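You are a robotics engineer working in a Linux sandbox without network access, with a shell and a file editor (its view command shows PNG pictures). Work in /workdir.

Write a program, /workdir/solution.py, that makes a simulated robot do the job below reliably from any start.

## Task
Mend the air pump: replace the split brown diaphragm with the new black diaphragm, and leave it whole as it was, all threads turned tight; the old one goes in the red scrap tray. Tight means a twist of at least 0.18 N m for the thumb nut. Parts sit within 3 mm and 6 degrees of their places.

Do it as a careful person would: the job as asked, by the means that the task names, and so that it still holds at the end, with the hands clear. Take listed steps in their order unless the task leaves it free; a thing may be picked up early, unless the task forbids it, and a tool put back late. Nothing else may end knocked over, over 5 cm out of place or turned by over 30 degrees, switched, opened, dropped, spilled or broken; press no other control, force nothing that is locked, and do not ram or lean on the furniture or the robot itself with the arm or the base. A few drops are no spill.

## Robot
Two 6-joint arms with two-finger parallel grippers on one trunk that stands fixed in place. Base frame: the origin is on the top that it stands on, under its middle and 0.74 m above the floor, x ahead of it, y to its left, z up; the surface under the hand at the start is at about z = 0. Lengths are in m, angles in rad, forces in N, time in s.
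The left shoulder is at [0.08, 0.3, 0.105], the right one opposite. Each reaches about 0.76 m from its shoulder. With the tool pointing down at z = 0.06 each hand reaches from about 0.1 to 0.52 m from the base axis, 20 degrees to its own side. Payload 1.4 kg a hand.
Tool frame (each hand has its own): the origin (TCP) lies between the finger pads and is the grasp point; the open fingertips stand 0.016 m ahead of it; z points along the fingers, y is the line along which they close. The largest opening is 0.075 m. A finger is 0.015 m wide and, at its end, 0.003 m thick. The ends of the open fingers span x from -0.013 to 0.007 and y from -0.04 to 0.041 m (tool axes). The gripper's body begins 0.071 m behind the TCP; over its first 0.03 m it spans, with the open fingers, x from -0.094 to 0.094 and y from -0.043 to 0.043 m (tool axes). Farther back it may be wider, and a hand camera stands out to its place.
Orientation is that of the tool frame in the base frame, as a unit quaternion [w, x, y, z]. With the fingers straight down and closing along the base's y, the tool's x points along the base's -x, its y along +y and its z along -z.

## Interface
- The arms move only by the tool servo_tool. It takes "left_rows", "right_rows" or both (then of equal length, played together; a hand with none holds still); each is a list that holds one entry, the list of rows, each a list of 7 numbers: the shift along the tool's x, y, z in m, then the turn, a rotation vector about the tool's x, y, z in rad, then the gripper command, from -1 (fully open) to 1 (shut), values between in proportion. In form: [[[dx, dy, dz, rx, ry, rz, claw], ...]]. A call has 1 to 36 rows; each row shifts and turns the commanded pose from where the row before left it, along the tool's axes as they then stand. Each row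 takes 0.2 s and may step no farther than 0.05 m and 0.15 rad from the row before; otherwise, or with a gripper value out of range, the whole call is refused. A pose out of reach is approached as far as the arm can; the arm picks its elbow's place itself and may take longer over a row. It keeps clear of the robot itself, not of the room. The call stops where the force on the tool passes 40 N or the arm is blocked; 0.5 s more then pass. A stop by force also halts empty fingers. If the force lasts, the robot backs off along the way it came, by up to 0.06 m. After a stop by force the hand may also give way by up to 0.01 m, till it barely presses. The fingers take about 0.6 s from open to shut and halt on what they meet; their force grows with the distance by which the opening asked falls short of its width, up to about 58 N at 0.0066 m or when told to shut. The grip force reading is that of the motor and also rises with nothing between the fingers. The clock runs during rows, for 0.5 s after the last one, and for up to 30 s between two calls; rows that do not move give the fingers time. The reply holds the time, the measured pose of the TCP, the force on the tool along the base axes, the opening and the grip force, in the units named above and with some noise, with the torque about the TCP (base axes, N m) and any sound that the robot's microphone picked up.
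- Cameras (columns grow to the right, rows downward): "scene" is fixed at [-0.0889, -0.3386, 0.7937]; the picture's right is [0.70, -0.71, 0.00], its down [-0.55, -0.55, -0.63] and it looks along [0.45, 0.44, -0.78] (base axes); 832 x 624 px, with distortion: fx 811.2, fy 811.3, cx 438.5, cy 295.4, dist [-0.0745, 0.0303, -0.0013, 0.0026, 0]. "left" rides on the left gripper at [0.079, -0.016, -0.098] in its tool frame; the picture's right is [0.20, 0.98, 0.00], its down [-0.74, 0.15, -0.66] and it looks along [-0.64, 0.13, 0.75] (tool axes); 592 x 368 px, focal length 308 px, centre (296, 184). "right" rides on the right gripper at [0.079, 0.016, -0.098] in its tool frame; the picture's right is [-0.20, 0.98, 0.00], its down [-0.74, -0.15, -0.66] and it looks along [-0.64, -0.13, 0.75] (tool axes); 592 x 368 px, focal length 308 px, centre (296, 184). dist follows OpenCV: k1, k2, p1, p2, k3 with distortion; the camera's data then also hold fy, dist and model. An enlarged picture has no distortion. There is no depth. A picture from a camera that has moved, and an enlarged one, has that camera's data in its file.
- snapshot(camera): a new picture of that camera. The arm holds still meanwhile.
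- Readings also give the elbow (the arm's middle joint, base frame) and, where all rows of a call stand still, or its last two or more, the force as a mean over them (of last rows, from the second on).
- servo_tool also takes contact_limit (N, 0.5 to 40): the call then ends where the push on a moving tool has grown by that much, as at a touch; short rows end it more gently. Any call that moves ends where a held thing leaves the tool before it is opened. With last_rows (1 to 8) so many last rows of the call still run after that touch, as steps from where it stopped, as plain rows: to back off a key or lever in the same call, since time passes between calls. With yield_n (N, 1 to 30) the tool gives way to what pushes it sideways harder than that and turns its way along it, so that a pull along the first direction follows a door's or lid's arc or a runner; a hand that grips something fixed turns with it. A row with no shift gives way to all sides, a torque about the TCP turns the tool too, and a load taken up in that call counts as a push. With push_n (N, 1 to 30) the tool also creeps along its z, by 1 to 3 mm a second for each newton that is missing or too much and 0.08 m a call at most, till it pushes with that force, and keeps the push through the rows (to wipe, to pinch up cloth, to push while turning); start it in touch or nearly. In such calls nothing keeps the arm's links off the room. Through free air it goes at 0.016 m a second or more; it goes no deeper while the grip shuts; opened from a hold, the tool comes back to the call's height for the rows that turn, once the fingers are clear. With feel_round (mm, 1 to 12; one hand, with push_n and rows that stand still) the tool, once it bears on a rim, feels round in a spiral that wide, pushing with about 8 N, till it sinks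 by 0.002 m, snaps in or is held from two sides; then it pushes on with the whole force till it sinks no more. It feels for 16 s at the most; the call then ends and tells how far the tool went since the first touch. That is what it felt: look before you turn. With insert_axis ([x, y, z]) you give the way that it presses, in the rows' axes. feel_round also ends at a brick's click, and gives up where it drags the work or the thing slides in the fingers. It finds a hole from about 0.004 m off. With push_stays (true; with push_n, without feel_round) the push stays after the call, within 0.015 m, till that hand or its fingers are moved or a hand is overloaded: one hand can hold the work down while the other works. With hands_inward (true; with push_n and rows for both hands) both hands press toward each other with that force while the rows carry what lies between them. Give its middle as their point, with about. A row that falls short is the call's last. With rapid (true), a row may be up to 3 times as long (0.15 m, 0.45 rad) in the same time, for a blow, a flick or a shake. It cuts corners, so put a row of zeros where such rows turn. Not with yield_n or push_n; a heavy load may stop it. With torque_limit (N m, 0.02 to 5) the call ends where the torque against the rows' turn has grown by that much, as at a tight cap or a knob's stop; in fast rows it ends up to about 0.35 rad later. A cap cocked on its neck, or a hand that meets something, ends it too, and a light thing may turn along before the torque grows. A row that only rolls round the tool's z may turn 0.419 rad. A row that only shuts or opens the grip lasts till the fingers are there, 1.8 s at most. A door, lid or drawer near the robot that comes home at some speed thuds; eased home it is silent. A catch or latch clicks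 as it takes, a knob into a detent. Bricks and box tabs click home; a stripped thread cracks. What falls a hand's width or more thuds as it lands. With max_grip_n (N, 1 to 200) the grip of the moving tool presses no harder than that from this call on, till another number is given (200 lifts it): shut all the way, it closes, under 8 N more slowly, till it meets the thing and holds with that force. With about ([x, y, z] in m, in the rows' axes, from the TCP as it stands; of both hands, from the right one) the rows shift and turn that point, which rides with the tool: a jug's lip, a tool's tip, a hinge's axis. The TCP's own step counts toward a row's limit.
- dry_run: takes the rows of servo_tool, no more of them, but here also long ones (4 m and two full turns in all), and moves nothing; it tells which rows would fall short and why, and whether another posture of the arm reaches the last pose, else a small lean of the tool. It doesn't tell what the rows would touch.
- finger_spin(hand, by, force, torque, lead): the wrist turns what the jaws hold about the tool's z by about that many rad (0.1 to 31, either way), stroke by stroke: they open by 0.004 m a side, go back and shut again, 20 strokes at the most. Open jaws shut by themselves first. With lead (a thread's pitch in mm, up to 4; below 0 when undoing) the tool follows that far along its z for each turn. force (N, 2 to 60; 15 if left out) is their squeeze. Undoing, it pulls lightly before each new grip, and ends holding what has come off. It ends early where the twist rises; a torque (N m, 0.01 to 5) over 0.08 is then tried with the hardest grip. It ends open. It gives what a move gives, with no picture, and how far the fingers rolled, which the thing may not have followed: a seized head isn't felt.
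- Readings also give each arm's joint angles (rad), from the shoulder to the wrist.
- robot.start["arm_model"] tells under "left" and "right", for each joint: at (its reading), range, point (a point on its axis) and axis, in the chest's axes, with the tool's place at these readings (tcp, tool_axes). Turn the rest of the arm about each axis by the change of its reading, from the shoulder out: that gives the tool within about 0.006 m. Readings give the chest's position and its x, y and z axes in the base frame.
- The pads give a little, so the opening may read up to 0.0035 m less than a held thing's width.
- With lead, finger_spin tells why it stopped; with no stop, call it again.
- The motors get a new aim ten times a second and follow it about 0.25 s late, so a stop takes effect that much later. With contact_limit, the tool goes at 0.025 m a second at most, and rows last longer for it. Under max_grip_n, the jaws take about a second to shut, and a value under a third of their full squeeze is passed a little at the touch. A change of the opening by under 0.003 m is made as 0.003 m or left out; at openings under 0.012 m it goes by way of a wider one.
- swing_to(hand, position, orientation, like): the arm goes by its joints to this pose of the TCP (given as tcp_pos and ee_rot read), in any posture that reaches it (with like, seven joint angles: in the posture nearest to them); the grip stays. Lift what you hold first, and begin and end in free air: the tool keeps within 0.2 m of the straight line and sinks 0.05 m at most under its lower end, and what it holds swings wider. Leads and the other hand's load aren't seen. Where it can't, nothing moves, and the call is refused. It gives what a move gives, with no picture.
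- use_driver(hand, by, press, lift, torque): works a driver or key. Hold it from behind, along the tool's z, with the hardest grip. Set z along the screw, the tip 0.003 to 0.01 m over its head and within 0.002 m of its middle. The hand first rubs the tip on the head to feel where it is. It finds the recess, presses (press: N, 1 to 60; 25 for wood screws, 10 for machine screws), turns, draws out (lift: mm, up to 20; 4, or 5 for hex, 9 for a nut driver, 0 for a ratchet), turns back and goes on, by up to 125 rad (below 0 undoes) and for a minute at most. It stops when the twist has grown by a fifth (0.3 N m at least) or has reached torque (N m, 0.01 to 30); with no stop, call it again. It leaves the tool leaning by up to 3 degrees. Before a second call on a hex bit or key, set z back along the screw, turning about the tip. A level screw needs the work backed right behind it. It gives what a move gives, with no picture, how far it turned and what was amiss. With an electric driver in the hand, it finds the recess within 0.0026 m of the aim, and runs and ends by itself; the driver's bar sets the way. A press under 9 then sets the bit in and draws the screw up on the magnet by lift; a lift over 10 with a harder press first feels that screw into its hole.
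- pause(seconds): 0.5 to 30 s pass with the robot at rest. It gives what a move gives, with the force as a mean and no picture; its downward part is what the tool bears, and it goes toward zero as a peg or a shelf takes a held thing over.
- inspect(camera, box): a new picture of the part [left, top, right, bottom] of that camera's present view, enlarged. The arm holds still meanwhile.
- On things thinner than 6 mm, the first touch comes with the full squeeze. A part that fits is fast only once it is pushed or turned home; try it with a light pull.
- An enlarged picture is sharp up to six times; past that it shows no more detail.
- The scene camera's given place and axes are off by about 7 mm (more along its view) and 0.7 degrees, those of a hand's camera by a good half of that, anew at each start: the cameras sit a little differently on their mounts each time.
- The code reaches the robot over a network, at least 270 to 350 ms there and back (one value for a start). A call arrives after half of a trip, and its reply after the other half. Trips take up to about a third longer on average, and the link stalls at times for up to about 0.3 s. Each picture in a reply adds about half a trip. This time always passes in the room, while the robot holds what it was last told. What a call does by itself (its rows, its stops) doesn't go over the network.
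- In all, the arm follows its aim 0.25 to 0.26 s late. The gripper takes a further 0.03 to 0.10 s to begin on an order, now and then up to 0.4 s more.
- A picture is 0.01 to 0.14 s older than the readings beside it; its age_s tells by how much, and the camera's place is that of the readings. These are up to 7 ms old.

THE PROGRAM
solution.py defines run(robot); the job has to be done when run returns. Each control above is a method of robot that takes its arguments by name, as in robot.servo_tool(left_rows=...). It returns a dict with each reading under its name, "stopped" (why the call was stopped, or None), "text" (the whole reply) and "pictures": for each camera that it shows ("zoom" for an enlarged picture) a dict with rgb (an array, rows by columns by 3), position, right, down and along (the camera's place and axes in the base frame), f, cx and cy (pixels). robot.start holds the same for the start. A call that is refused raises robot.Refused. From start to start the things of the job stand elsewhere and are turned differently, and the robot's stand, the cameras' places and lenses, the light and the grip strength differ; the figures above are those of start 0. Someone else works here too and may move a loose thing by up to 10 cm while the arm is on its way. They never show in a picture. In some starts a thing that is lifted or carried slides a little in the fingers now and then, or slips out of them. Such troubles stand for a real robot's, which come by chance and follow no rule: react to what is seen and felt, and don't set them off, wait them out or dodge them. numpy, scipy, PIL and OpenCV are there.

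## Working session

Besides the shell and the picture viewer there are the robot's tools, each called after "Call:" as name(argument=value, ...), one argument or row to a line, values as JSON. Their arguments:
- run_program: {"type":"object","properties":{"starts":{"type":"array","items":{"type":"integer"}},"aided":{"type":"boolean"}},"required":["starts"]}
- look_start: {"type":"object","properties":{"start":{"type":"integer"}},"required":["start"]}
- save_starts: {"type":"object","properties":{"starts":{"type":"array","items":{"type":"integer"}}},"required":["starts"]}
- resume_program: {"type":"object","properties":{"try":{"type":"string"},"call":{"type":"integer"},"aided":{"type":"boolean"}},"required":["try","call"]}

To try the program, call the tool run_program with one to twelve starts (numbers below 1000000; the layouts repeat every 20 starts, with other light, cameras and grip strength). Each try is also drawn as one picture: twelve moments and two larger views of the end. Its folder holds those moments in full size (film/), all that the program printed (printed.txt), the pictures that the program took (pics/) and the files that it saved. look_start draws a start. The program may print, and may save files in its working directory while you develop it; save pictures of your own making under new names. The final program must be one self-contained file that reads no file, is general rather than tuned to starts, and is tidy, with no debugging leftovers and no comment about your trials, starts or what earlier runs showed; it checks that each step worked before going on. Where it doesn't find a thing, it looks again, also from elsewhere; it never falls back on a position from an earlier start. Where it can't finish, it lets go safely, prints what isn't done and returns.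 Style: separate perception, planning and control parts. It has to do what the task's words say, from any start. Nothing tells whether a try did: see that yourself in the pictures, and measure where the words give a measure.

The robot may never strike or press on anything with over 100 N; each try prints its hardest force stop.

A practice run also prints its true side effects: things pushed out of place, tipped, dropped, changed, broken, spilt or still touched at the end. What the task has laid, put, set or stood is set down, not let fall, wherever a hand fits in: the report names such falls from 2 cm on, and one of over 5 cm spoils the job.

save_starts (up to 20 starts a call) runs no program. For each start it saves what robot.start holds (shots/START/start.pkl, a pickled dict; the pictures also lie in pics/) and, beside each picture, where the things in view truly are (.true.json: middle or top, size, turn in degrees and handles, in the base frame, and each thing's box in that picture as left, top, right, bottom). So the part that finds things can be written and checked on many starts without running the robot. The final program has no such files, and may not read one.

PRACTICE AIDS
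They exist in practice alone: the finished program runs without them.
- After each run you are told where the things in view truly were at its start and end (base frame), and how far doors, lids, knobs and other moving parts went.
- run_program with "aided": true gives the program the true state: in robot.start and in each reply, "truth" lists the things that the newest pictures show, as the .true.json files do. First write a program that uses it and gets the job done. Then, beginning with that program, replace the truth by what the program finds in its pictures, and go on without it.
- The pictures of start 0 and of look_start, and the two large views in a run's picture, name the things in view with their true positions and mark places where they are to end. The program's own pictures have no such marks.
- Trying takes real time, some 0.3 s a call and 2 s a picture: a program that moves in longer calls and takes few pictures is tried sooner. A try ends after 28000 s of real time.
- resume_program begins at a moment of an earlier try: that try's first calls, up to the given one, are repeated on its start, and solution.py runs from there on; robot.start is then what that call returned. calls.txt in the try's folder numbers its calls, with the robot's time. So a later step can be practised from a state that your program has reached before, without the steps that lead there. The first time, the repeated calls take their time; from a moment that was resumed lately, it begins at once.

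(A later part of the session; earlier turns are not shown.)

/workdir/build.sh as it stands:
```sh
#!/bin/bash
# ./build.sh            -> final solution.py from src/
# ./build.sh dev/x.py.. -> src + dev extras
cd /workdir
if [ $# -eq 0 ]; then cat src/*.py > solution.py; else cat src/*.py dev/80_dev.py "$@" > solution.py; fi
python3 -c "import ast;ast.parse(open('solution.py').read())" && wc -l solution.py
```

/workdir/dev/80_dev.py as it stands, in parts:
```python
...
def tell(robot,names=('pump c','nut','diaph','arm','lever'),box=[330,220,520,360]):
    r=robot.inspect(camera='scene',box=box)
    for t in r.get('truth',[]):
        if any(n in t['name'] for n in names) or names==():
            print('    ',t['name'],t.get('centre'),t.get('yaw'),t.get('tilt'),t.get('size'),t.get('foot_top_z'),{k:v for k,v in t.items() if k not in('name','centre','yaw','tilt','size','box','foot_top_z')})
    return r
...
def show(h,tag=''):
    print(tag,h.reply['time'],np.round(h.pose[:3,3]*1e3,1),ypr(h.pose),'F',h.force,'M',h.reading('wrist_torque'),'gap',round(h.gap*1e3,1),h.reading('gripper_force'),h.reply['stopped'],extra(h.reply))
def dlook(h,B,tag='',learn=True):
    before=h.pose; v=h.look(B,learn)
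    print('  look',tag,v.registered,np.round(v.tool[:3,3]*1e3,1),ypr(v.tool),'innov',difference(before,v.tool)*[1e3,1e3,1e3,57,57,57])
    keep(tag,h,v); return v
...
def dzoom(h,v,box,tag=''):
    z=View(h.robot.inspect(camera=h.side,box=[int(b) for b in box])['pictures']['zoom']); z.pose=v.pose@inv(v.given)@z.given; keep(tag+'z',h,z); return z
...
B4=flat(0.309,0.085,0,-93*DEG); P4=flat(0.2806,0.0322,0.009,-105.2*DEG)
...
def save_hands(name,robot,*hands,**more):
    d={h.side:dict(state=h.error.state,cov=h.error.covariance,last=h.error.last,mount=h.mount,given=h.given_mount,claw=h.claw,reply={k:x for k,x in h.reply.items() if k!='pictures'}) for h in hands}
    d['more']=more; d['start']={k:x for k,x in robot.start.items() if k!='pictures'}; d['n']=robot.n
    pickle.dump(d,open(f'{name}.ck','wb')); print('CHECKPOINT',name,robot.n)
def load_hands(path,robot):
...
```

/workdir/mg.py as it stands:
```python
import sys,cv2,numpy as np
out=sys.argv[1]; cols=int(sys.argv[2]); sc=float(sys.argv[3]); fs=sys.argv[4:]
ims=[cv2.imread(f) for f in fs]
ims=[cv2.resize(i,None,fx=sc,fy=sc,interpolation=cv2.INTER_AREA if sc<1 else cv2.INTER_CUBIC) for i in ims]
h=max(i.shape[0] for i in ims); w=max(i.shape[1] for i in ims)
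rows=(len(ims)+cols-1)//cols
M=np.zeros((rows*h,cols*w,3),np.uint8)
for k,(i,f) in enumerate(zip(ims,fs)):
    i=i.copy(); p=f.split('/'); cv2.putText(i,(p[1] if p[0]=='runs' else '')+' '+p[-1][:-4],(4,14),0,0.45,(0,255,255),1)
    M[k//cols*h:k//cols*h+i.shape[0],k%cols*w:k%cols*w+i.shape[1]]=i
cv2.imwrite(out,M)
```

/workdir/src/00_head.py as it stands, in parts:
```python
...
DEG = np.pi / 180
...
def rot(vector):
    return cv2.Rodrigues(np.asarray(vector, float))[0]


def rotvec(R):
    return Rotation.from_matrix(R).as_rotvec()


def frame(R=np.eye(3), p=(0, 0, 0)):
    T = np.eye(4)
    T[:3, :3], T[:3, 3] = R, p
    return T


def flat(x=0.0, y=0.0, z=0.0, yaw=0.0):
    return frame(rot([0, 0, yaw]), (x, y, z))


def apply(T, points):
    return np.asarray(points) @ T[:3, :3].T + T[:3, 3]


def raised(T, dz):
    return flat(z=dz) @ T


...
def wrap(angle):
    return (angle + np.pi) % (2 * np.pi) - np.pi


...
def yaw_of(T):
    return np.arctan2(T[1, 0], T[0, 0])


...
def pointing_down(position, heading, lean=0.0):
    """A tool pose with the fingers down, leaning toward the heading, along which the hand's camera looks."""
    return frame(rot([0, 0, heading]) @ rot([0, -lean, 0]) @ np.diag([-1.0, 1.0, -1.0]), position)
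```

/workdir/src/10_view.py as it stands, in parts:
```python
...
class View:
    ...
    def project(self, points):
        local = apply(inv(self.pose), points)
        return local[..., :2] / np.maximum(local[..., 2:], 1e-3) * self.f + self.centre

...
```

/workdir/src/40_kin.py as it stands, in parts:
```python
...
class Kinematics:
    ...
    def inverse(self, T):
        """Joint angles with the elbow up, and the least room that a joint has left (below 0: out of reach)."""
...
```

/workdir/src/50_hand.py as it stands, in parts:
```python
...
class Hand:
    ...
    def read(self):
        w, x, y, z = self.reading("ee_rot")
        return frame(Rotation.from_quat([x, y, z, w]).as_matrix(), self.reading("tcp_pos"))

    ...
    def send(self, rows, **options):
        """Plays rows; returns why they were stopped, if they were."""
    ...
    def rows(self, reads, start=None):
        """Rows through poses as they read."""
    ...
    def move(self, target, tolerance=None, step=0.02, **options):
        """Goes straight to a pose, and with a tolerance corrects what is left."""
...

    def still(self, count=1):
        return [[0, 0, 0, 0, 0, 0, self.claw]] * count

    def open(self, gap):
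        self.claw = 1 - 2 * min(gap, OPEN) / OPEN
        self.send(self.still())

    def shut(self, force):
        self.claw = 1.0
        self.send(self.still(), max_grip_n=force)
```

Call:
resume_program(
  try="010_start4",
  call=77,
  aided=true,
)

```text
start 4: the program ran to its end; ended at 367 s after 89 calls; force stops 0; side effects: ap nut1 is still touched; picture: runs/011_start4/film.png
truly, at the start (base frame, m): air pump chassis middle [0.281, 0.032, 0.043], turned -105.0 degrees; air pump cover middle [0.281, 0.032, 0.049], turned -105.0 degrees; new black diaphragm middle [0.191, 0.235, 0.022], turned -74.0 degrees; thumb nut middle [0.298, 0.095, 0.075], turned -105.0 degrees; thumb nut middle [0.264, -0.032, 0.075], turned -105.0 degrees; scrap top [0.238, -0.127, 0.013], turned -93.0 degrees; grey project board middle [0.309, 0.085, 0.005], turned -93.0 degrees; red scrap tray middle [0.238, -0.127, 0.02], turned -93.0 degrees; air pump leaflet middle [0.583, 0.093, 0.133], turned -90.0 degrees; orange towel middle [0.389, 0.569, 0.022], its own corners [[0.479, 0.58, 0.003], [0.396, 0.669, 0.003], [0.305, 0.68, 0.022], [0.308, 0.441, 0.005]], 30% lying open; cream laundry basket middle [0.54, -0.635, 0.045], turned 90.0 degrees; teal t-shirt middle [0.544, -0.658, 0.046], its own corners (two of the hem, then the upper outer ends) [[0.662, -0.655, 0.007], [0.533, -0.676, 0.005], [0.63, -0.528, 0.006], [0.622, -0.722, 0.005]], the middle of its top edge [0.428, -0.627, 0.007], 13% lying open
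truly, at the end (base frame, m): air pump chassis middle [0.281, 0.032, 0.043], turned -106.0 degrees; air pump cover middle [0.281, 0.032, 0.049], turned -106.0 degrees; new black diaphragm middle [0.191, 0.235, 0.022], turned -74.0 degrees; thumb nut middle [0.331, 0.209, 0.017], turned 88.0 degrees; thumb nut middle [0.264, -0.031, 0.081], turned 116.0 degrees; scrap top [0.238, -0.127, 0.013], turned -93.0 degrees; red scrap tray middle [0.238, -0.127, 0.02], turned -93.0 degrees; grey project board middle [0.309, 0.085, 0.005], turned -93.0 degrees; air pump leaflet middle [0.583, 0.093, 0.133], turned -90.0 degrees; cream laundry basket middle [0.54, -0.635, 0.045], turned 90.0 degrees; teal t-shirt middle [0.544, -0.658, 0.046], its own corners (two of the hem, then the upper outer ends) [[0.662, -0.655, 0.007], [0.533, -0.676, 0.005], [0.63, -0.528, 0.006], [0.622, -0.722, 0.005]], the middle of its top edge [0.428, -0.627, 0.007], 13% lying open
                                                                                                                                                                                                                                                                                                                                                                                                                                                                                                                                                                                                                                                                                                                                                                                                                                                                                                                                                                                                                                                                                                                                                                                                                                                                                                                                                                                                                                                                                     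                                                                                                                                                                                                                                                                                                                                                                                                                                                                                                                                                                                                                                                                                                                                                                                                                                                                                                                                                                                                                                                                                                             .
```

```bash
cd /workdir && cat runs/011_start4/printed.txt | cut -c1-220 | head -70
```

```text
lifted 211.6 [297.3  96.1 117.3] [66.9 -0.   0.3] F [-2.9  2.7 -1.6] M [-0.04  0.01 -0.02] gap 24.8 26.1 None []
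  look nut held True [297.7  96.3 118. ] [66.7  0.4  0.1] innov [ 0.41  0.22  0.71 -0.44  0.05 -0.15]
     air pump chassis [0.281, 0.032, 0.043] -105.0 0 [0.156, 0.056, 0.067] [0.009, 0.076] {}
     thumb nut [0.299, 0.096, 0.104] 88.0 0 [0.026, 0.026, 0.016] [0.096, 0.113] {}
     thumb nut [0.264, -0.032, 0.075] -105.0 0 [0.026, 0.026, 0.016] [0.067, 0.083] {}
  look carry True [331.1 211.  121.4] [66.8 -0.  -0.3] innov [ 1.12 -0.89  0.5  -0.    0.22 -0.01]
  look low True [328.7 209.5  33.8] [66.1  0.4 -0.1] innov [-0.9  -0.15 -0.14 -0.24  0.09 -0.09]
down 221.3 [329.3 209.6  31. ] [66.1  0.3  0.3] F [ 0.4  0.8 -0.6] M [ 0.01  0.02 -0.01] gap 24.8 25.8 stopped in row 3 (left hand): the force on the tool changed by as much as was asked; the commanded pose now lies on t
     thumb nut [0.331, 0.209, 0.017] 88.0 0 [0.026, 0.026, 0.016] [0.009, 0.025] {}
     thumb nut [0.264, -0.032, 0.075] -105.0 0 [0.026, 0.026, 0.016] [0.067, 0.083] {}
  look y90 True [262.8 -31.7 119.8] [31.6 -8.3 -0.5] innov [-1.54 -1.62 -0.87 -0.05  0.09 -0.14]
  look y0 True [265.6 -32.1 118.4] [-58.   -7.6   0.6] innov [ 1.54  0.57 -0.28  0.34 -0.3   0.29]
  look y-95 True [265.  -31.6 114.8] [-153.5   -7.9   -0.5] innov [ 2.11 -0.77 -0.52  0.35 -0.24 -0.01]
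turned 0 246.5 [264.5 -30.4  88. ] [41.  -8.3  0.1] F [ 0.5 -2.2  0.8] M [ 0.02 -0.09 -0.07] gap 24.5 27.9 None []
     [0.264, -0.032, 0.075] 85.0 0 [0.067, 0.083] [0.282, 0.032, 0.043] -105.0
back 254.2 [261.1 -31.5  87.2] [-158.5   -8.8   -0. ] F [ 0.3  0.3 -0.4] M [ 0.03 -0.02  0.02] gap 40.3 0.0 None []
turned 1 260.6 [264.3 -30.   90.2] [41.1 -7.9  0.4] F [ 1.6 -2.9  0.1] M [-0.03 -0.14 -0.07] gap 24.8 26.3 None []
     [0.264, -0.032, 0.076] -75.0 0 [0.068, 0.084] [0.281, 0.032, 0.043] -105.0
back 265.9 [263.9 -32.3  88.3] [-158.2   -8.     0.6] F [ 3.6 -6.3  0.8] M [0.03 0.03 0.06] gap 40.0 0.1 None []
turned 2 272.4 [264.6 -29.5  90.6] [40.7 -8.1  0.6] F [-3.6  3.4 -0.6] M [-0.19 -0.14  0.  ] gap 24.8 26.4 None []
     [0.264, -0.032, 0.077] 123.0 0 [0.069, 0.085] [0.281, 0.032, 0.043] -105.0
back 277.8 [262.2 -31.7  89. ] [-159.    -7.9    0.2] F [-3.7  5.2 -2.3] M [-0.04  0.01  0.05] gap 39.7 0.1 None []
turned 3 284.2 [263.8 -30.4  92. ] [41.1 -8.7  0.2] F [ 0.8 -0.5  0.9] M [ 0.09  0.07 -0.09] gap 24.5 26.4 None []
     [0.264, -0.031, 0.077] -37.0 0 [0.069, 0.085] [0.281, 0.032, 0.043] -105.0
back 289.5 [263.4 -32.7  89.6] [-158.3   -8.9    0.2] F [ 1.3 -2.6  0.5] M [-0.01 -0.08  0.05] gap 40.6 0.0 None []
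turned 4 295.0 [263.6 -30.2  91.4] [40.6 -8.4  0.1] F [-0.2  1.7  0.6] M [-0.03  0.   -0.09] gap 25.1 26.7 None []
     [0.264, -0.031, 0.078] 163.0 0 [0.07, 0.086] [0.281, 0.032, 0.043] -105.0
back 299.5 [262.6 -32.9  90.4] [-158.7   -8.2    0.2] F [-2.1  5.4 -2.4] M [-0.08 -0.03  0.05] gap 40.0 0.0 None []
turned 5 305.1 [263.1 -31.   91.6] [41.1 -8.2  0.2] F [ 2.7 -3.2  0.6] M [ 0.09 -0.1  -0.08] gap 24.5 26.4 None []
     [0.264, -0.031, 0.078] 0.0 0 [0.07, 0.086] [0.281, 0.032, 0.043] -105.0
back 310.9 [263.8 -34.1  91. ] [-158.2   -8.6    0.7] F [ 0.7 -0.6 -0.7] M [ 0.02 -0.09  0.01] gap 39.4 0.0 None []
turned 6 316.4 [262.9 -30.8  92. ] [40.8 -8.6 -0.1] F [ 4.  -6.1  1.9] M [ 0.15  0.15 -0.06] gap 24.5 26.3 None []
     [0.264, -0.031, 0.079] -160.0 0 [0.071, 0.087] [0.281, 0.032, 0.043] -105.0
back 321.0 [264.6 -33.1  91.2] [-158.9   -8.7    0.4] F [ 2.1 -2.5  0.4] M [-0.05 -0.04  0.04] gap 39.7 0.1 None []
turned 7 326.6 [261.2 -32.   93.4] [41.1 -8.4 -0. ] F [ 2.7 -3.5  1.7] M [ 0.03 -0.11 -0.04] gap 25.1 26.8 None []
     [0.264, -0.031, 0.079] 39.0 0 [0.071, 0.087] [0.281, 0.032, 0.043] -105.0
back 331.1 [264.9 -33.1  91.9] [-158.3   -8.4   -0.2] F [ 2.3 -4.8  0.7] M [ 0.01 -0.04  0.08] gap 40.0 0.0 None []
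turned 8 336.8 [262.  -31.   92.7] [41.  -8.8  0.3] F [-1.  -0.2  0.1] M [ 0.01 -0.06 -0.06] gap 24.5 26.4 None []
     [0.263, -0.031, 0.08] -123.0 0 [0.072, 0.088] [0.281, 0.032, 0.043] -105.0
back 341.3 [264.7 -33.3  92.3] [-158.6   -8.1    0.3] F [-3.9  5.6 -1.8] M [-0.07 -0.02  0.04] gap 39.4 0.1 None []
turned 9 346.7 [261.5 -31.8  92.5] [40.9 -8.   0.4] F [ 4.2 -4.8  2.1] M [ 0.12  0.04 -0.07] gap 24.8 26.6 None []
     [0.263, -0.031, 0.08] 77.0 0 [0.072, 0.088] [0.281, 0.032, 0.043] -105.0
back 351.1 [266.  -32.2  93. ] [-158.6   -7.9    0.7] F [ 2.6 -3.7  0.9] M [ 0.02 -0.04  0.04] gap 39.7 0.1 None []
turned 10 356.8 [263.1 -30.5  94.8] [41.2 -7.8  0.7] F [-3.8  4.6  0. ] M [ 0.04 -0.04 -0.08] gap 24.8 27.0 None []
     [0.263, -0.031, 0.081] -84.0 0 [0.073, 0.089] [0.281, 0.032, 0.043] -106.0
back 361.2 [264.5 -32.3  93. ] [-158.7   -7.7    0.6] F [ 0.8 -1.3  0.7] M [-0.02  0.05  0.05] gap 40.0 0.0 None []
turned 11 366.5 [263.2 -30.8  94.7] [41.4 -7.9  0.6] F [ 2.1 -4.4  0.8] M [ 0.03 -0.05 -0.06] gap 24.5 26.8 None []
CHECKPOINT nut2 166
.                                                                                                                                                                                                                           
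```

```bash
cd /workdir
cat > dev/e3.py <<'EOF'
def run(robot):
    robot,(L,),_=load_hands('/workdir/runs/011_start4/nut2.ck',robot); B=B4
    P=L.pose; L.move(raised(P,.025),step=.005); show(L,'lifted')
    G=pointing_down([.33,.28,.12],41*DEG,8*DEG); L.move(G); v=dlook(L,B,'carry')
    G=raised(G,-.12+.009+.0217+.004); L.move(G,tolerance=.001); L.move(raised(G,-.008),contact_limit=3,step=.002); show(L,'down')
    L.open(.075); L.move(raised(G,.09)); tell(robot,('nut',),box=[200,200,520,400])
    P=flat(.281,.032,.009,-105.5*DEG); hd=yaw_of(P)
    G=pointing_down([.281,.032,.12],hd); L.move(G); v=dlook(L,B,'cover')
    G=raised(G,-.06); L.move(G,tolerance=.001); v=dlook(L,B,'cover low'); L.move(G,tolerance=.001); show(L,'at cover'); L.shut(20); show(L,'shut')
    P1=L.pose
    for dz in(.004,.01,.02,.04,.062):
        L.move(raised(P1,dz),step=.004); show(L,'up'); tell(robot,('pump','arm','lever','diaph'))
    v=dlook(L,B,'cover held')
    G=pointing_down([.40,.17,.122],-90*DEG); L.move(G); v=dlook(L,B,'carry'); tell(robot,(),box=[330,220,520,360])
    G=raised(G,-.122+.038+.004); L.move(G,tolerance=.001); L.move(raised(G,-.01),contact_limit=3,step=.002); show(L,'down')
    L.open(.075); L.move(raised(G,.085))
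    save_hands('open',robot,L)
    for hd,back in((-105,.0),(-15,.0),(45,0),(-160,0)):
        u=np.array([np.cos(hd*DEG),np.sin(hd*DEG),0])
        L.move(pointing_down(np.array([.281,.032,.11])+u*.035,hd*DEG)); v=dlook(L,B,f'open{hd}')
        c=v.project(apply(P,[0,0,.04])); dzoom(L,v,[max(c[0]-148,0),max(c[1]-92,0),c[0]+148,min(c[1]+92,368)],f'open{hd}')
    print('.'+' '*2500+'.')
EOF
./build.sh dev/e3.py
```

```text
567 solution.py
```

Call:
resume_program(
  try="011_start4",
  call=166,
  aided=true,
)

```text
start 4: the program ran to its end; ended at 438 s after 51 calls; force stops 0; side effects: none; picture: runs/012_start4/film.png
truly, at the start (base frame, m): air pump chassis middle [0.281, 0.032, 0.043], turned -105.0 degrees; air pump cover middle [0.281, 0.032, 0.049], turned -105.0 degrees; new black diaphragm middle [0.191, 0.235, 0.022], turned -74.0 degrees; thumb nut middle [0.298, 0.095, 0.075], turned -105.0 degrees; thumb nut middle [0.264, -0.032, 0.075], turned -105.0 degrees; scrap top [0.238, -0.127, 0.013], turned -93.0 degrees; grey project board middle [0.309, 0.085, 0.005], turned -93.0 degrees; red scrap tray middle [0.238, -0.127, 0.02], turned -93.0 degrees; air pump leaflet middle [0.583, 0.093, 0.133], turned -90.0 degrees; orange towel middle [0.389, 0.569, 0.022], its own corners [[0.479, 0.58, 0.003], [0.396, 0.669, 0.003], [0.305, 0.68, 0.022], [0.308, 0.441, 0.005]], 30% lying open; cream laundry basket middle [0.54, -0.635, 0.045], turned 90.0 degrees; teal t-shirt middle [0.544, -0.658, 0.046], its own corners (two of the hem, then the upper outer ends) [[0.662, -0.655, 0.007], [0.533, -0.676, 0.005], [0.63, -0.528, 0.006], [0.622, -0.722, 0.005]], the middle of its top edge [0.428, -0.627, 0.007], 13% lying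 open
truly, at the end (base frame, m): air pump chassis middle [0.281, 0.032, 0.043], turned -106.0 degrees; magnet arm middle [0.282, 0.035, 0.052], turned -106.0 degrees; air pump cover middle [0.401, 0.17, 0.027], turned -90.0 degrees; new black diaphragm middle [0.191, 0.235, 0.022], turned -74.0 degrees; thumb nut middle [0.331, 0.209, 0.017], turned 88.0 degrees; thumb nut middle [0.332, 0.279, 0.017], turned 116.0 degrees; split brown diaphragm middle [0.284, 0.044, 0.044], turned -106.0 degrees; scrap top [0.238, -0.127, 0.013], turned -93.0 degrees; grey project board middle [0.309, 0.085, 0.005], turned -93.0 degrees; red scrap tray middle [0.238, -0.127, 0.02], turned -93.0 degrees; air pump leaflet middle [0.583, 0.093, 0.133], turned -90.0 degrees; cream laundry basket middle [0.54, -0.635, 0.045], turned 90.0 degrees; teal t-shirt middle [0.544, -0.658, 0.046], its own corners (two of the hem, then the upper outer ends) [[0.662, -0.655, 0.007], [0.533, -0.676, 0.005], [0.63, -0.528, 0.006], [0.622, -0.722, 0.005]], the middle of its top edge [0.428, -0.627, 0.007], 13% lying open
                                                                                                                                                                                                                                                                                                                                                                                                                                                                                                                                                                                                                                                                                                                                                                                                                                                                                                                                                                                                                                                                                                                                                                                                                                                                                                                                       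                                                                                                                                                                                                                                                                                                                                                                                                                                                                                                                                                                                                                                                                                                                                                                                                                                                                                                                                                                                                                                                                                                                                                                                                                                                           .
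```

```bash
cd /workdir && cat runs/012_start4/printed.txt | cut -c1-220 | head -90; ls runs/012_start4/pics/*.png
```

```text
lifted 368.6 [263.3 -31.3 119. ] [41.3 -8.   0.3] F [-1.1  2.2 -1.6] M [-0.04  0.01 -0.01] gap 24.5 26.3 None []
  look carry True [328.4 279.9 119.5] [41.1 -7.7 -0.3] innov [ 0.63 -0.92 -0.14 -0.42  0.02 -0.45]
down 378.0 [329.9 279.4  31.1] [40.8 -7.7  0.1] F [-1.1  0.1 -0.8] M [-0.02  0.    0.01] gap 24.5 26.3 stopped in row 4 (left hand): the force on the tool changed by as much as was asked; the commanded pose now lies on t
     thumb nut [0.331, 0.209, 0.017] 88.0 0 [0.026, 0.026, 0.016] [0.009, 0.025] {}
     thumb nut [0.332, 0.279, 0.017] 116.0 0 [0.026, 0.026, 0.016] [0.009, 0.025] {}
  look cover True [282.3  34.5 122.8] [-105.1    0.3    0.9] innov [ 0.84  0.78 -0.44  0.02 -0.14 -0.05]
  look cover low True [281.1  32.2  59. ] [-105.6    0.1    0. ] innov [ 0.3   0.1  -0.62  0.13 -0.21 -0.12]
at cover 394.6 [280.9  32.6  59.6] [-105.6    0.1   -0.1] F [-0.8  1.5 -0.9] M [-0.01  0.02  0.01] gap 75.0 0.1 None []
shut 397.1 [281.   32.7  61.9] [-105.1    0.1   -0.2] F [-1.4  1.8 -0.4] M [ 0.02 -0.04 -0.03] gap 55.8 17.3 None []
up 398.3 [281.   32.9  64.2] [-105.1    0.3   -0.4] F [-1.9  2.5 -1.3] M [-0.02 -0.07 -0.03] gap 55.8 17.0 None []
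     air pump chassis [0.281, 0.032, 0.043] -106.0 0 [0.156, 0.056, 0.067] [0.009, 0.076] {}
     air pump cover [0.282, 0.032, 0.052] -106.0 0 [0.156, 0.056, 0.036] [0.033, 0.07] {}
     new black diaphragm [0.191, 0.235, 0.022] -74.0 0 [0.028, 0.028, 0.026] [0.009, 0.035] {}
     air pump leaflet [0.583, 0.093, 0.133] -90.0 0 [0.42, 0.193, 0.265] [0.0, 0.265] {}
up 400.2 [281.3  33.4  68.9] [-105.1    0.3   -0.4] F [-2.7  1.7 -3.3] M [ 0.03 -0.03  0.09] gap 55.8 17.3 None []
     air pump chassis [0.281, 0.032, 0.043] -106.0 0 [0.156, 0.056, 0.067] [0.009, 0.076] {}
     air pump cover [0.282, 0.032, 0.056] -106.0 0 [0.156, 0.056, 0.036] [0.038, 0.074] {}
     new black diaphragm [0.191, 0.235, 0.022] -74.0 0 [0.028, 0.028, 0.026] [0.009, 0.035] {}
     air pump leaflet [0.583, 0.093, 0.133] -90.0 0 [0.42, 0.193, 0.265] [0.0, 0.265] {}
up 402.4 [281.3  31.9  81.7] [-105.2    0.1   -0.2] F [ 2.  -1.5  0.1] M [0.02 0.05 0.04] gap 55.8 17.2 None []
     air pump chassis [0.281, 0.032, 0.043] -106.0 0 [0.156, 0.056, 0.067] [0.009, 0.076] {}
     air pump cover [0.283, 0.031, 0.069] -105.0 0 [0.156, 0.056, 0.036] [0.051, 0.087] {}
     new black diaphragm [0.191, 0.235, 0.022] -74.0 0 [0.028, 0.028, 0.026] [0.009, 0.035] {}
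     air pump leaflet [0.583, 0.093, 0.133] -90.0 0 [0.42, 0.193, 0.265] [0.0, 0.265] {}
up 405.0 [280.7  32.7 101.3] [-105.2    0.2   -0.3] F [ 0.1  0.6 -1.3] M [-0.01  0.02 -0.05] gap 55.8 17.1 None []
     air pump chassis [0.281, 0.032, 0.043] -106.0 0 [0.156, 0.056, 0.067] [0.009, 0.076] {}
     air pump cover [0.282, 0.032, 0.089] -105.0 0 [0.156, 0.056, 0.036] [0.071, 0.107] {}
     new black diaphragm [0.191, 0.235, 0.022] -74.0 0 [0.028, 0.028, 0.026] [0.009, 0.035] {}
     air pump leaflet [0.583, 0.093, 0.133] -90.0 0 [0.42, 0.193, 0.265] [0.0, 0.265] {}
up 407.6 [280.7  33.1 124.9] [-105.1    0.1   -0.3] F [-0.5  1.  -1.6] M [-0.02 -0.01  0.  ] gap 55.8 16.9 None []
     air pump chassis [0.281, 0.032, 0.043] -106.0 0 [0.156, 0.056, 0.067] [0.009, 0.076] {}
     air pump cover [0.282, 0.032, 0.112] -105.0 0 [0.156, 0.056, 0.036] [0.094, 0.13] {}
     new black diaphragm [0.191, 0.235, 0.022] -74.0 0 [0.028, 0.028, 0.026] [0.009, 0.035] {}
     air pump leaflet [0.583, 0.093, 0.133] -90.0 0 [0.42, 0.193, 0.265] [0.0, 0.265] {}
  look cover held True [282.1  33.5 124.7] [-105.2    0.1   -0.1] innov [ 1.39  0.37 -0.13 -0.05 -0.16 -0.05]
  look carry True [399.7 170.  125.5] [-90.   -0.3   0.7] innov [ 0.55 -0.29  0.65  0.1  -0.11 -0.31]
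     air pump chassis [0.281, 0.032, 0.043] -106.0 0 [0.156, 0.056, 0.067] [0.009, 0.076] {}
     magnet arm [0.282, 0.035, 0.052] -106.0 4 [0.1, 0.018, 0.01] [0.043, 0.061] {}
     air pump cover [0.4, 0.169, 0.112] -90.0 1 [0.156, 0.056, 0.036] [0.093, 0.131] {}
     new black diaphragm [0.191, 0.235, 0.022] -74.0 0 [0.028, 0.028, 0.026] [0.009, 0.035] {}
     thumb nut [0.331, 0.209, 0.017] 88.0 0 [0.026, 0.026, 0.016] [0.009, 0.025] {}
     thumb nut [0.332, 0.279, 0.017] 116.0 0 [0.026, 0.026, 0.016] [0.009, 0.025] {}
     split brown diaphragm [0.284, 0.044, 0.044] -106.0 0 [0.028, 0.028, 0.026] [0.031, 0.057] {}
     scrap None -93.0 None [0.084, 0.084] None {'top': [0.238, -0.127, 0.013]}
     grey project board [0.309, 0.085, 0.005] -93.0 0 [0.6, 0.29, 0.009] [0.0, 0.009] {}
     air pump leaflet [0.583, 0.093, 0.133] -90.0 0 [0.42, 0.193, 0.265] [0.0, 0.265] {}
     red scrap tray [0.238, -0.127, 0.02] -93.0 0 [0.09, 0.09, 0.022] [0.009, 0.031] {}
     cream laundry basket [0.54, -0.635, 0.045] 90.0 0 [0.36, 0.28, 0.09] [0.0, 0.09] {}
     teal t-shirt [0.544, -0.658, 0.046] None None None None {'corners': [[0.431, -0.596, 0.007], [0.481, -0.75, 0.047], [0.653, -0.725, 0.023], [0.61, -0.511, 0.011]], 'top_z': 0.132, 'own_corners': [[0.662, -0.655, 0.0
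     orange towel [0.389, 0.569, 0.022] None None None None {'corners': [[0.279, 0.634, 0.005], [0.308, 0.441, 0.005], [0.484, 0.543, 0.034], [0.405, 0.696, 0.016]], 'top_z': 0.075, 'own_corners': [[0.479, 0.58, 0.003], 
down 419.1 [399.5 170.6  40.4] [-90.   -0.   -0.3] F [-0.9 -0.2 -1.5] M [ 0.06 -0.01 -0.01] gap 55.8 16.8 stopped in row 2 (left hand): the force on the tool changed by as much as was asked; the commanded pose now lies o
CHECKPOINT open 205
  look open-105 True [274.2  -0.7 110.3] [-104.9    0.3    0.8] innov [ 0.14  0.41 -0.42  0.11 -0.26 -0.  ]
  look open-15 True [314.7  22.9 107.5] [-15.4   0.5   0.6] innov [ 0.16 -0.52 -0.13  0.08  0.   -0.04]
  look open45 True [305.4  55.  111.1] [45.   0.2 -0.5] innov [-0.34 -0.06  0.03 -0.23  0.23  0.04]
  look open-160 True [296.2  50.  111.3] [78.7  0.3 -0.1] innov [ 0.45 -0.32 -0.19 -0.06 -0.01  0.11]
.                                                                                                                                                                                                                           
runs/012_start4/pics/205_left.png
runs/012_start4/pics/211_zoom.png
runs/012_start4/pics/213_left.png
runs/012_start4/pics/219_left.png
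runs/012_start4/pics/223_zoom.png
runs/012_start4/pics/225_zoom.png
runs/012_start4/pics/227_zoom.png
runs/012_start4/pics/229_zoom.png
runs/012_start4/pics/231_zoom.png
runs/012_start4/pics/232_left.png
runs/012_start4/pics/234_left.png
runs/012_start4/pics/235_zoom.png
runs/012_start4/pics/245_left.png
runs/012_start4/pics/246_zoom.png
runs/012_start4/pics/248_left.png
runs/012_start4/pics/249_zoom.png
runs/012_start4/pics/251_left.png
runs/012_start4/pics/252_zoom.png
runs/012_start4/pics/255_left.png
runs/012_start4/pics/256_zoom.png
```

```bash
cd /workdir/runs/012_start4/pics && python3 ../../../mg.py ../../../v/a.png 2 1.3 245_left.png 246_zoom.png 248_left.png 249_zoom.png 251_left.png 252_zoom.png && python3 ../../../mg.py ../../../v/b.png 2 1.3 219_left.png 232_left.png 255_left.png 256_zoom.png
```

```text
(no output)
```

View /workdir/v/a.png

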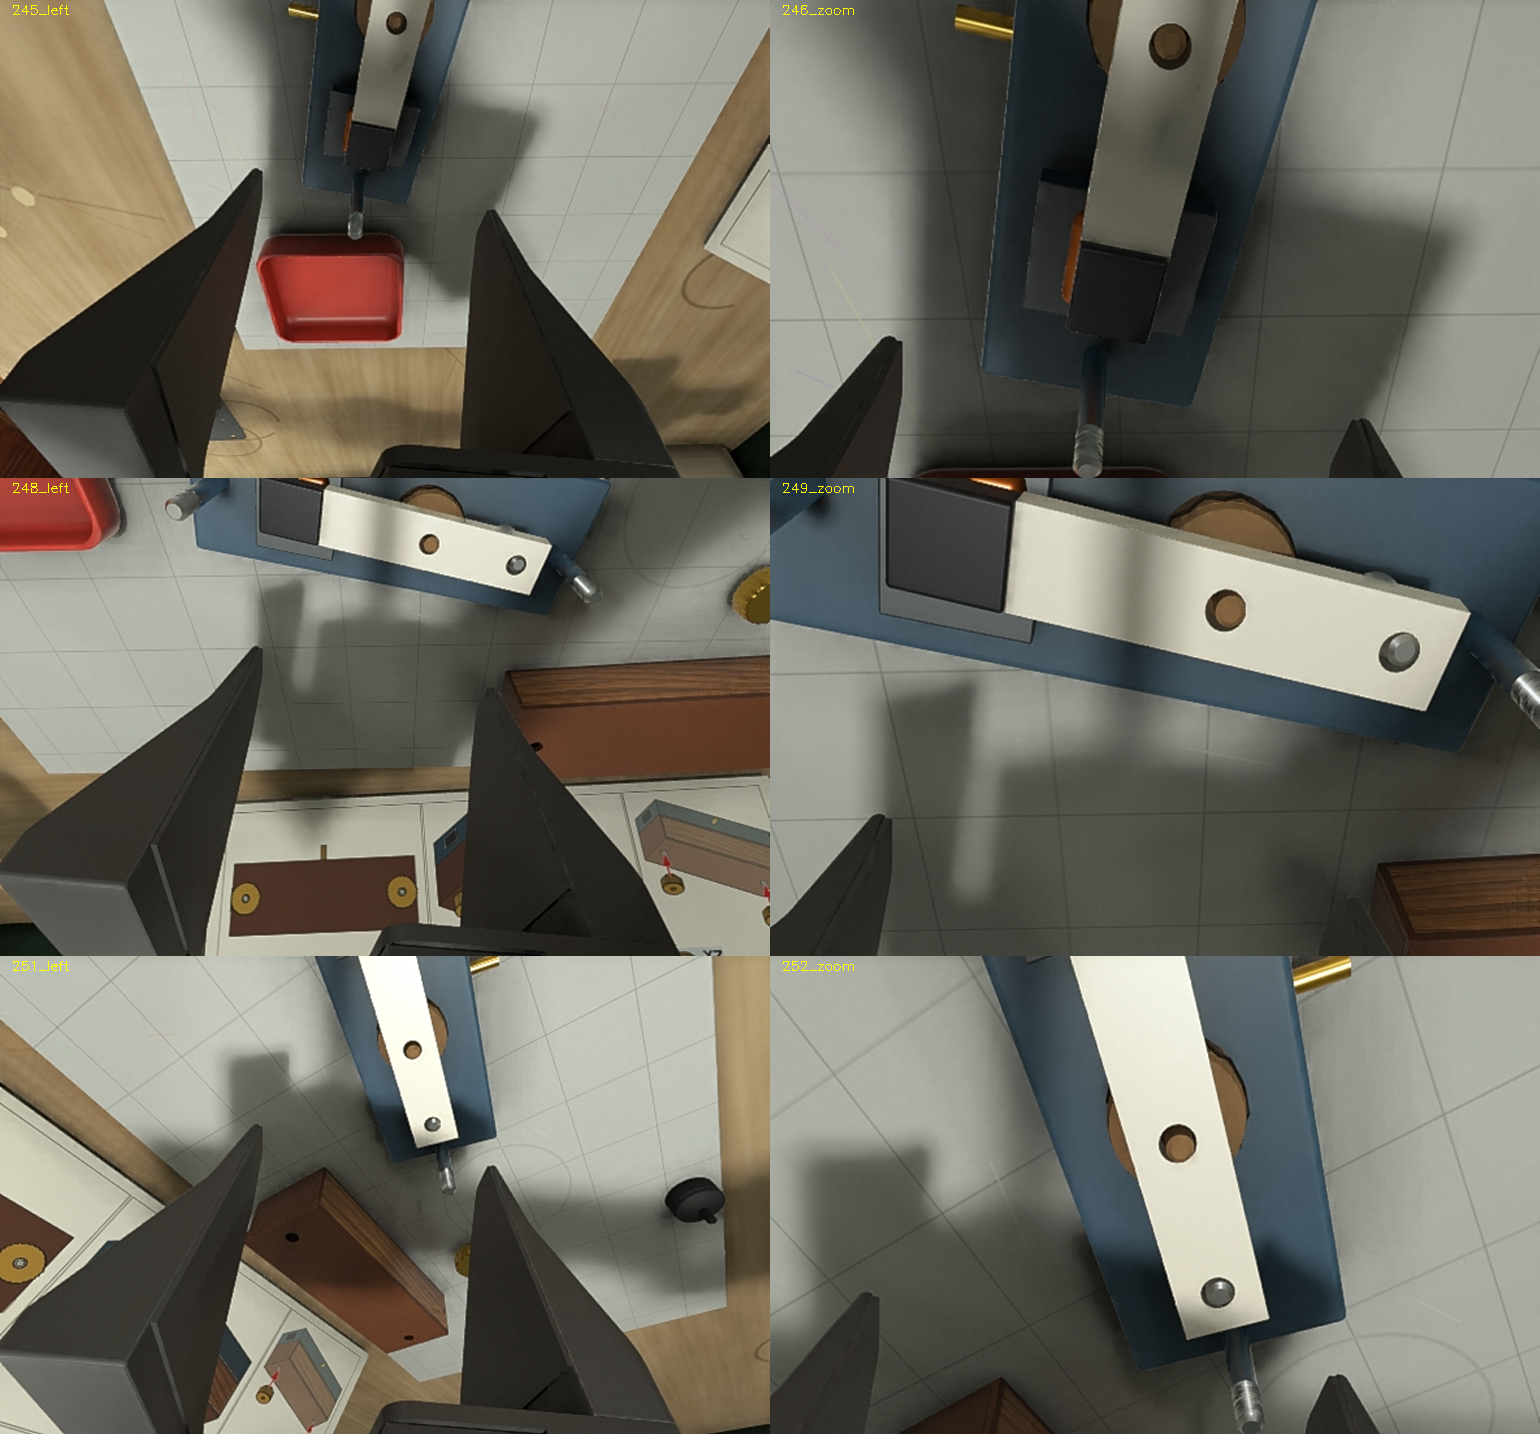

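View /workdir/v/b.png

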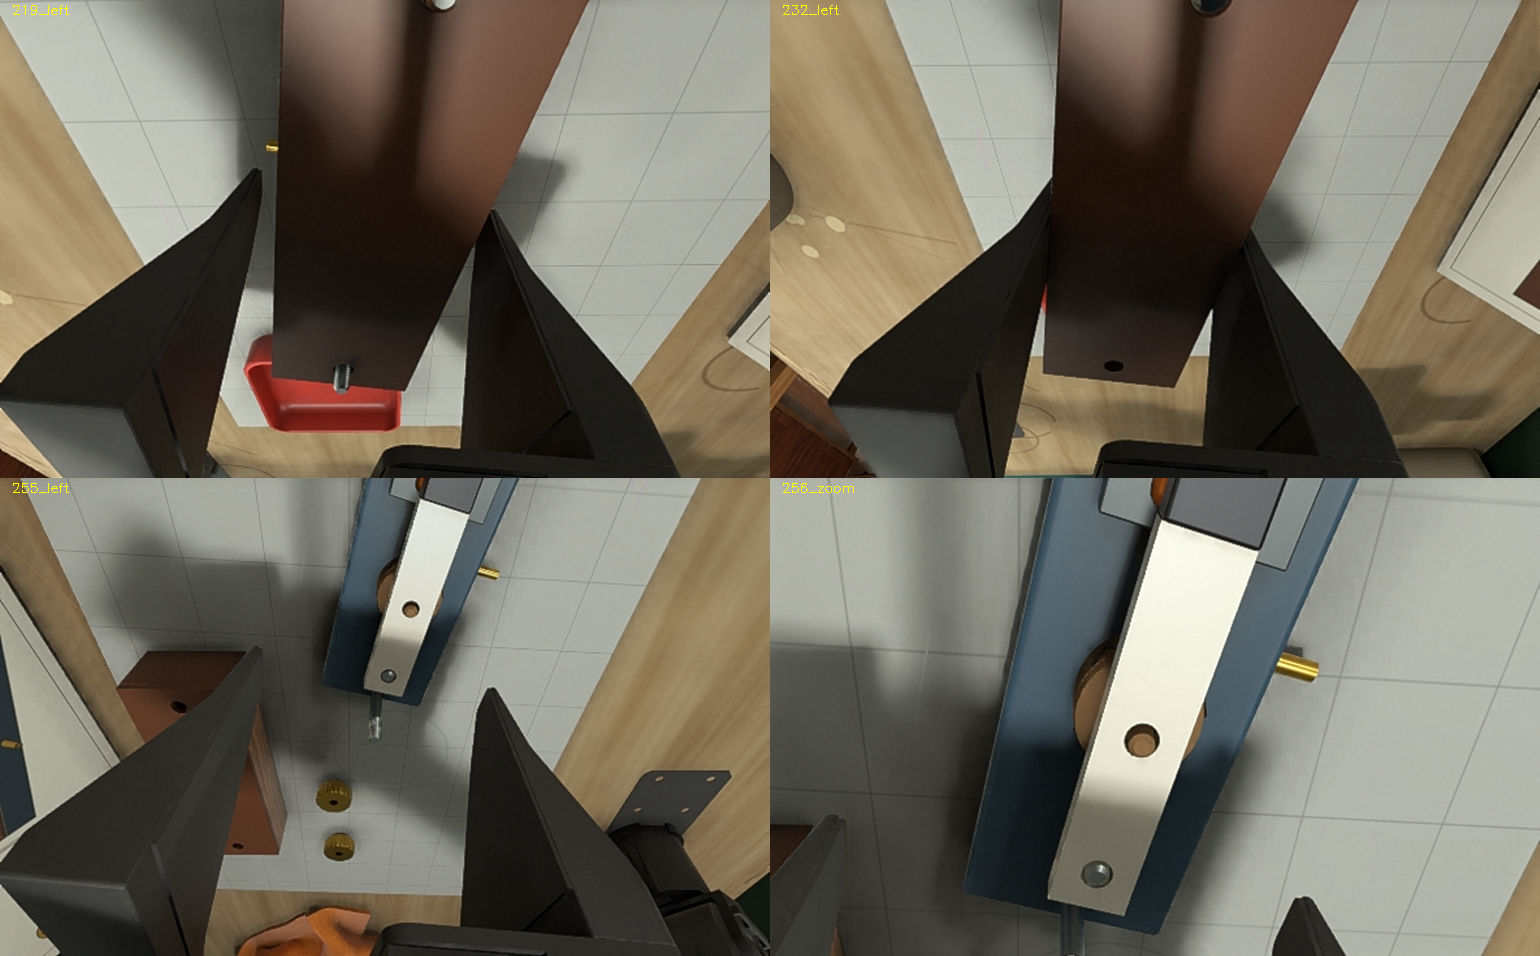

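```bash
cd /workdir
python3 - <<'EOF'
s=open('/workdir/src/50_hand.py').read()
s=s.replace('''    def still(self''','''    def travel(self, target, **options):
        """Goes to a pose with the wrist turning the way its joints allow."""
        start, goal = self.read, self.error.read(target)
        roll = self.kinematics.inverse(goal)[0] - self.kinematics.inverse(start)[0]
        turn = roll[0] * self.kinematics.axes[0][2] - roll[5]
        swing = turn + wrap(yaw_of(goal) - yaw_of(start) - turn)
        rest = rotvec(start[:3, :3].T @ rot([0, 0, -swing]) @ goal[:3, :3])
        count = int(max(norm(goal[:3, 3] - start[:3, 3]) / 0.035, (abs(swing) + norm(rest)) / 0.13)) + 1
        reads = [frame(rot([0, 0, swing * u]) @ start[:3, :3] @ rot(rest * u), start[:3, 3] * (1 - u) + goal[:3, 3] * u)
                 for u in np.arange(1, count + 1) / count]
        return self.send(self.rows(reads), **options)

    def still(self''')
open('/workdir/src/50_hand.py','w').write(s)
EOF
cat > dev/e4.py <<'EOF'
def views(L,B,P,tag,at):
    for hd,lean,back,z in((-15,22,.06,.085),(-105,0,-.0,.105),(-60,-3,-.03,.105),(60,0,.0,.105)):
        u=np.array([np.cos(hd*DEG),np.sin(hd*DEG),0]); c=apply(P,at)
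        G=pointing_down([*(c-u*back)[:2],z],hd*DEG,lean*DEG)
        L.travel(G); v=dlook(L,B,f'{tag}{hd}')
        c=np.clip(v.project(c),[148,92],[444,276]); dzoom(L,v,[c[0]-148,c[1]-92,c[0]+148,c[1]+92],f'{tag}{hd}')
def run(robot):
    robot,(L,),_=load_hands('/workdir/runs/012_start4/open.ck',robot); B=B4
    P=flat(.281,.032,.009,-105.6*DEG); hd=yaw_of(P)
    views(L,B,P,'lever',[-.012,0,.04])
    L.open(.034)
    G=pointing_down(apply(P,[.012,0,.085]),hd); L.travel(G); v=dlook(L,B,'pre')
    G=pointing_down(apply(P,[.012,0,.0545]),hd); L.move(G,tolerance=.001); v=dlook(L,B,'lever low'); L.move(G,tolerance=.001); show(L,'at'); L.shut(20); show(L,'shut')
    P1=L.pose
    for dz in(.004,.01,.05):
        L.move(raised(P1,dz),step=.004); show(L,'up'); tell(robot,('chassis','arm','split'))
    v=dlook(L,B,'lever held')
    G=pointing_down([.27,.18,.11],-90*DEG); L.travel(G); v=dlook(L,B,'carry')
    G=raised(G,-.11+.026+.004); L.move(G,tolerance=.001); v=dlook(L,B,'low'); L.move(raised(G,-.008),contact_limit=3,step=.002); show(L,'down')
    L.open(.04); L.move(raised(G,.07)); v=dlook(L,B,'lever parked'); tell(robot,('arm',),box=[200,200,520,400]); L.open(.075)
    views(L,B,P,'old',[-.022,0,.035])
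    L.open(.044)
    G=pointing_down(apply(P,[-.012,0,.095]),hd+np.pi/2*0); L.travel(G); v=dlook(L,B,'pre')
    save_hands('old',robot,L)
    print('.'+' '*2500+'.')
EOF
./build.sh dev/e4.py
```

```text
582 solution.py
```

Call:
resume_program(
  try="012_start4",
  call=205,
  aided=true,
)

```text
start 4: the program ran to its end; ended at 499 s after 56 calls; force stops 0; side effects: none; picture: runs/013_start4/film.png
truly, at the start (base frame, m): air pump chassis middle [0.281, 0.032, 0.043], turned -105.0 degrees; air pump cover middle [0.281, 0.032, 0.049], turned -105.0 degrees; new black diaphragm middle [0.191, 0.235, 0.022], turned -74.0 degrees; thumb nut middle [0.298, 0.095, 0.075], turned -105.0 degrees; thumb nut middle [0.264, -0.032, 0.075], turned -105.0 degrees; scrap top [0.238, -0.127, 0.013], turned -93.0 degrees; grey project board middle [0.309, 0.085, 0.005], turned -93.0 degrees; red scrap tray middle [0.238, -0.127, 0.02], turned -93.0 degrees; air pump leaflet middle [0.583, 0.093, 0.133], turned -90.0 degrees; orange towel middle [0.389, 0.569, 0.022], its own corners [[0.479, 0.58, 0.003], [0.396, 0.669, 0.003], [0.305, 0.68, 0.022], [0.308, 0.441, 0.005]], 30% lying open; cream laundry basket middle [0.54, -0.635, 0.045], turned 90.0 degrees; teal t-shirt middle [0.544, -0.658, 0.046], its own corners (two of the hem, then the upper outer ends) [[0.662, -0.655, 0.007], [0.533, -0.676, 0.005], [0.63, -0.528, 0.006], [0.622, -0.722, 0.005]], the middle of its top edge [0.428, -0.627, 0.007], 13% lying open
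truly, at the end (base frame, m): air pump chassis middle [0.281, 0.032, 0.043], turned -106.0 degrees; magnet arm middle [0.269, 0.197, 0.014], turned -90.0 degrees; air pump cover middle [0.401, 0.17, 0.027], turned -90.0 degrees; thumb nut middle [0.331, 0.209, 0.017], turned 88.0 degrees; thumb nut middle [0.332, 0.279, 0.017], turned 116.0 degrees; split brown diaphragm middle [0.284, 0.044, 0.044], turned -106.0 degrees; scrap top [0.238, -0.127, 0.013], turned -93.0 degrees; grey project board middle [0.309, 0.085, 0.005], turned -93.0 degrees; red scrap tray middle [0.238, -0.127, 0.02], turned -93.0 degrees; air pump leaflet middle [0.583, 0.093, 0.133], turned -90.0 degrees; cream laundry basket middle [0.54, -0.635, 0.045], turned 90.0 degrees; teal t-shirt middle [0.544, -0.658, 0.046], its own corners (two of the hem, then the upper outer ends) [[0.662, -0.655, 0.007], [0.533, -0.676, 0.005], [0.63, -0.528, 0.006], [0.622, -0.722, 0.005]], the middle of its top edge [0.428, -0.627, 0.007], 13% lying open
                                                                                                                                                                                                                                                                                                                                                                                                                                                                                                                                                                                                                                                                                                                                                                                                                                                                                                                                                                                                                                                                                                                                                                                                                                                                                                                                                                                                                      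                                                                                                                                                                                                                                                                                                                                                                                                                                                                                                                                                                                                                                                                                                                                                                                                                                                                                                                                                                                                                                                                                                                                                                            .
```

```bash
cd /workdir && cat runs/013_start4/printed.txt | cut -c1-200 | head -90; cat > lg.py <<'EOF'
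# lg.py run out cols scale tag-substring...   montage of logged views
import sys,pickle,cv2,numpy as np,glob
run,out,cols,sc=sys.argv[1],sys.argv[2],int(sys.argv[3]),float(sys.argv[4]); log=pickle.load(open(glob.glob(f'runs/{run}*/log.pkl')[0],'rb'))
sel=[(i,e) for i,e in enumerate(log) if any(str(i)==t or (not t.isdigit() and t in e['tag']) for t in sys.argv[5:])]
ims=[cv2.putText(cv2.resize(e['rgb'][:,:,::-1],None,fx=sc,fy=sc,interpolation=cv2.INTER_CUBIC if sc>1 else cv2.INTER_AREA),f"{i} {e['tag']}",(4,14),0,.45,(0,255,255),1) for i,e in sel]
h=max(i.shape[0] for i in ims); w=max(i.shape[1] for i in ims); M=np.zeros(((len(ims)+cols-1)//cols*h,cols*w,3),np.uint8)
for k,i in enumerate(ims): M[k//cols*h:k//cols*h+i.shape[0],k%cols*w:k%cols*w+i.shape[1]]=i
cv2.imwrite(out,M)
EOF
python3 lg.py 013 v/a.png 2 1.25 lever-15z lever-60z old-15z old-105z 'lever held' 'lever parked'
```

```text
  look lever-15 True [365.3 145.  118.5] [-149.3   -1.9    0.8] innov [ 1.45  0.11 -0.53 -0.16 -0.06  0.01]
  look lever-105 True [284.3  43.3 105.7] [-105.7   -0.2    0.5] innov [ 1.15  0.52  0.3  -0.08 -0.32  0.02]
  look lever-60 True [298.   17.5 105.5] [-60.3   2.9   0.4] innov [-0.16 -0.78 -0.5  -0.02 -0.2  -0.07]
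  look lever60 True [291.2  28.  105.7] [-172.9    3.     2.9] innov [ 1.16  0.18 -0.27 -0.1  -0.2   0.09]
  look pre True [278.7  20.5  94.4] [-105.9    0.     0.7] innov [ 0.38 -0.02 -0.18  0.1  -0.32 -0.09]
  look lever low True [278.9  21.6  62. ] [-105.4    0.1    0. ] innov [ 1.3   1.04 -0.62  0.13 -0.21  0.14]
at 452.8 [278.1  20.8  63.2] [-105.4   -0.1   -0.1] F [ 2.  -1.6  0.5] M [0.   0.   0.01] gap 35.7 0.1 None []
shut 455.1 [277.5  20.4  65.7] [-105.6   -0.1    0.1] F [ 3.2 -4.3  1.8] M [-0.02  0.09 -0.05] gap 17.4 16.6 None []
up 456.4 [277.3  20.7  67.4] [-105.6    0.    -0.1] F [-0.1  0.2 -1. ] M [-0.01  0.01  0.  ] gap 17.4 16.8 None []
     air pump chassis [0.281, 0.032, 0.043] -106.0 0 [0.156, 0.056, 0.067] [0.009, 0.076] {}
     magnet arm [0.282, 0.035, 0.054] -105.0 4 [0.1, 0.018, 0.01] [0.045, 0.062] {}
     split brown diaphragm [0.284, 0.044, 0.044] -106.0 0 [0.028, 0.028, 0.026] [0.031, 0.057] {}
up 458.4 [277.8  21.8  74.1] [-105.4   -0.     0. ] F [-3.7  4.3 -1.5] M [-0.06 -0.04  0.03] gap 17.4 16.3 None []
     air pump chassis [0.281, 0.032, 0.043] -106.0 0 [0.156, 0.056, 0.067] [0.009, 0.076] {}
     magnet arm [0.282, 0.034, 0.061] -105.0 4 [0.1, 0.018, 0.01] [0.053, 0.07] {}
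     split brown diaphragm [0.284, 0.044, 0.044] -106.0 0 [0.028, 0.028, 0.026] [0.031, 0.057] {}
up 461.9 [277.6  19.6 117. ] [-105.6   -0.2    0.2] F [ 0.2  1.  -1. ] M [-0.04  0.    0.  ] gap 17.4 16.2 None []
     air pump chassis [0.281, 0.032, 0.043] -106.0 0 [0.156, 0.056, 0.067] [0.009, 0.076] {}
     magnet arm [0.283, 0.033, 0.103] -105.0 4 [0.1, 0.018, 0.01] [0.095, 0.112] {}
     split brown diaphragm [0.284, 0.044, 0.044] -106.0 0 [0.028, 0.028, 0.026] [0.031, 0.057] {}
  look lever held True [279.3  20.5 117. ] [-105.5   -0.2    0.3] innov [ 1.72  0.9   0.   -0.06 -0.15  0.08]
  look carry True [276.5 174.  108.5] [-90.9   1.6  -2.5] innov [ 5.68 -3.82 -2.4   1.96  2.58 -0.8 ]
  look low True [267.1 183.5  32.1] [-90.2  -1.1   1.6] innov [-3.    2.74  1.59 -0.89 -1.69  0.45]
down 469.3 [266.6 182.   30.4] [-89.9  -1.1   1. ] F [ 1.9 -0.7  0.8] M [ 0.    0.02 -0.05] gap 17.4 16.2 stopped in row 3 (left hand): the force on the tool changed by as much as was asked; the comma
  look lever parked True [275.8 178.4  97.1] [-90.7   2.   -2.4] innov [ 5.83 -2.44 -1.04  1.84  2.3  -0.69]
     magnet arm [0.269, 0.197, 0.014] -90.0 0 [0.1, 0.018, 0.01] [0.009, 0.019] {}
  look old-15 True [261.6 151.3  98.2] [-159.6   -2.9    1.7] innov [ 0.93  1.59  1.38 -0.98 -0.94  0.36]
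  look old-105 True [287.   53.8 105.6] [-105.1   -0.2    0.3] innov [ 1.09  1.05 -0.16 -0.03 -0.3   0.12]
  look old-60 True [301.   26.  104.1] [-60.3   3.    0.6] innov [-0.37 -0.32 -1.42  0.28 -0.1   0.14]
  look old60 True [292.6  37.4 104.4] [-171.6    3.1    2.6] innov [ 1.22  0.65  0.82 -0.44 -0.36  0.15]
  look pre True [284.9  43.9 104.9] [-106.    -0.2    0.7] innov [ 0.56  0.76 -0.15  0.04 -0.17 -0.09]
CHECKPOINT old 261
.                                                                                                                                                                                                       
```

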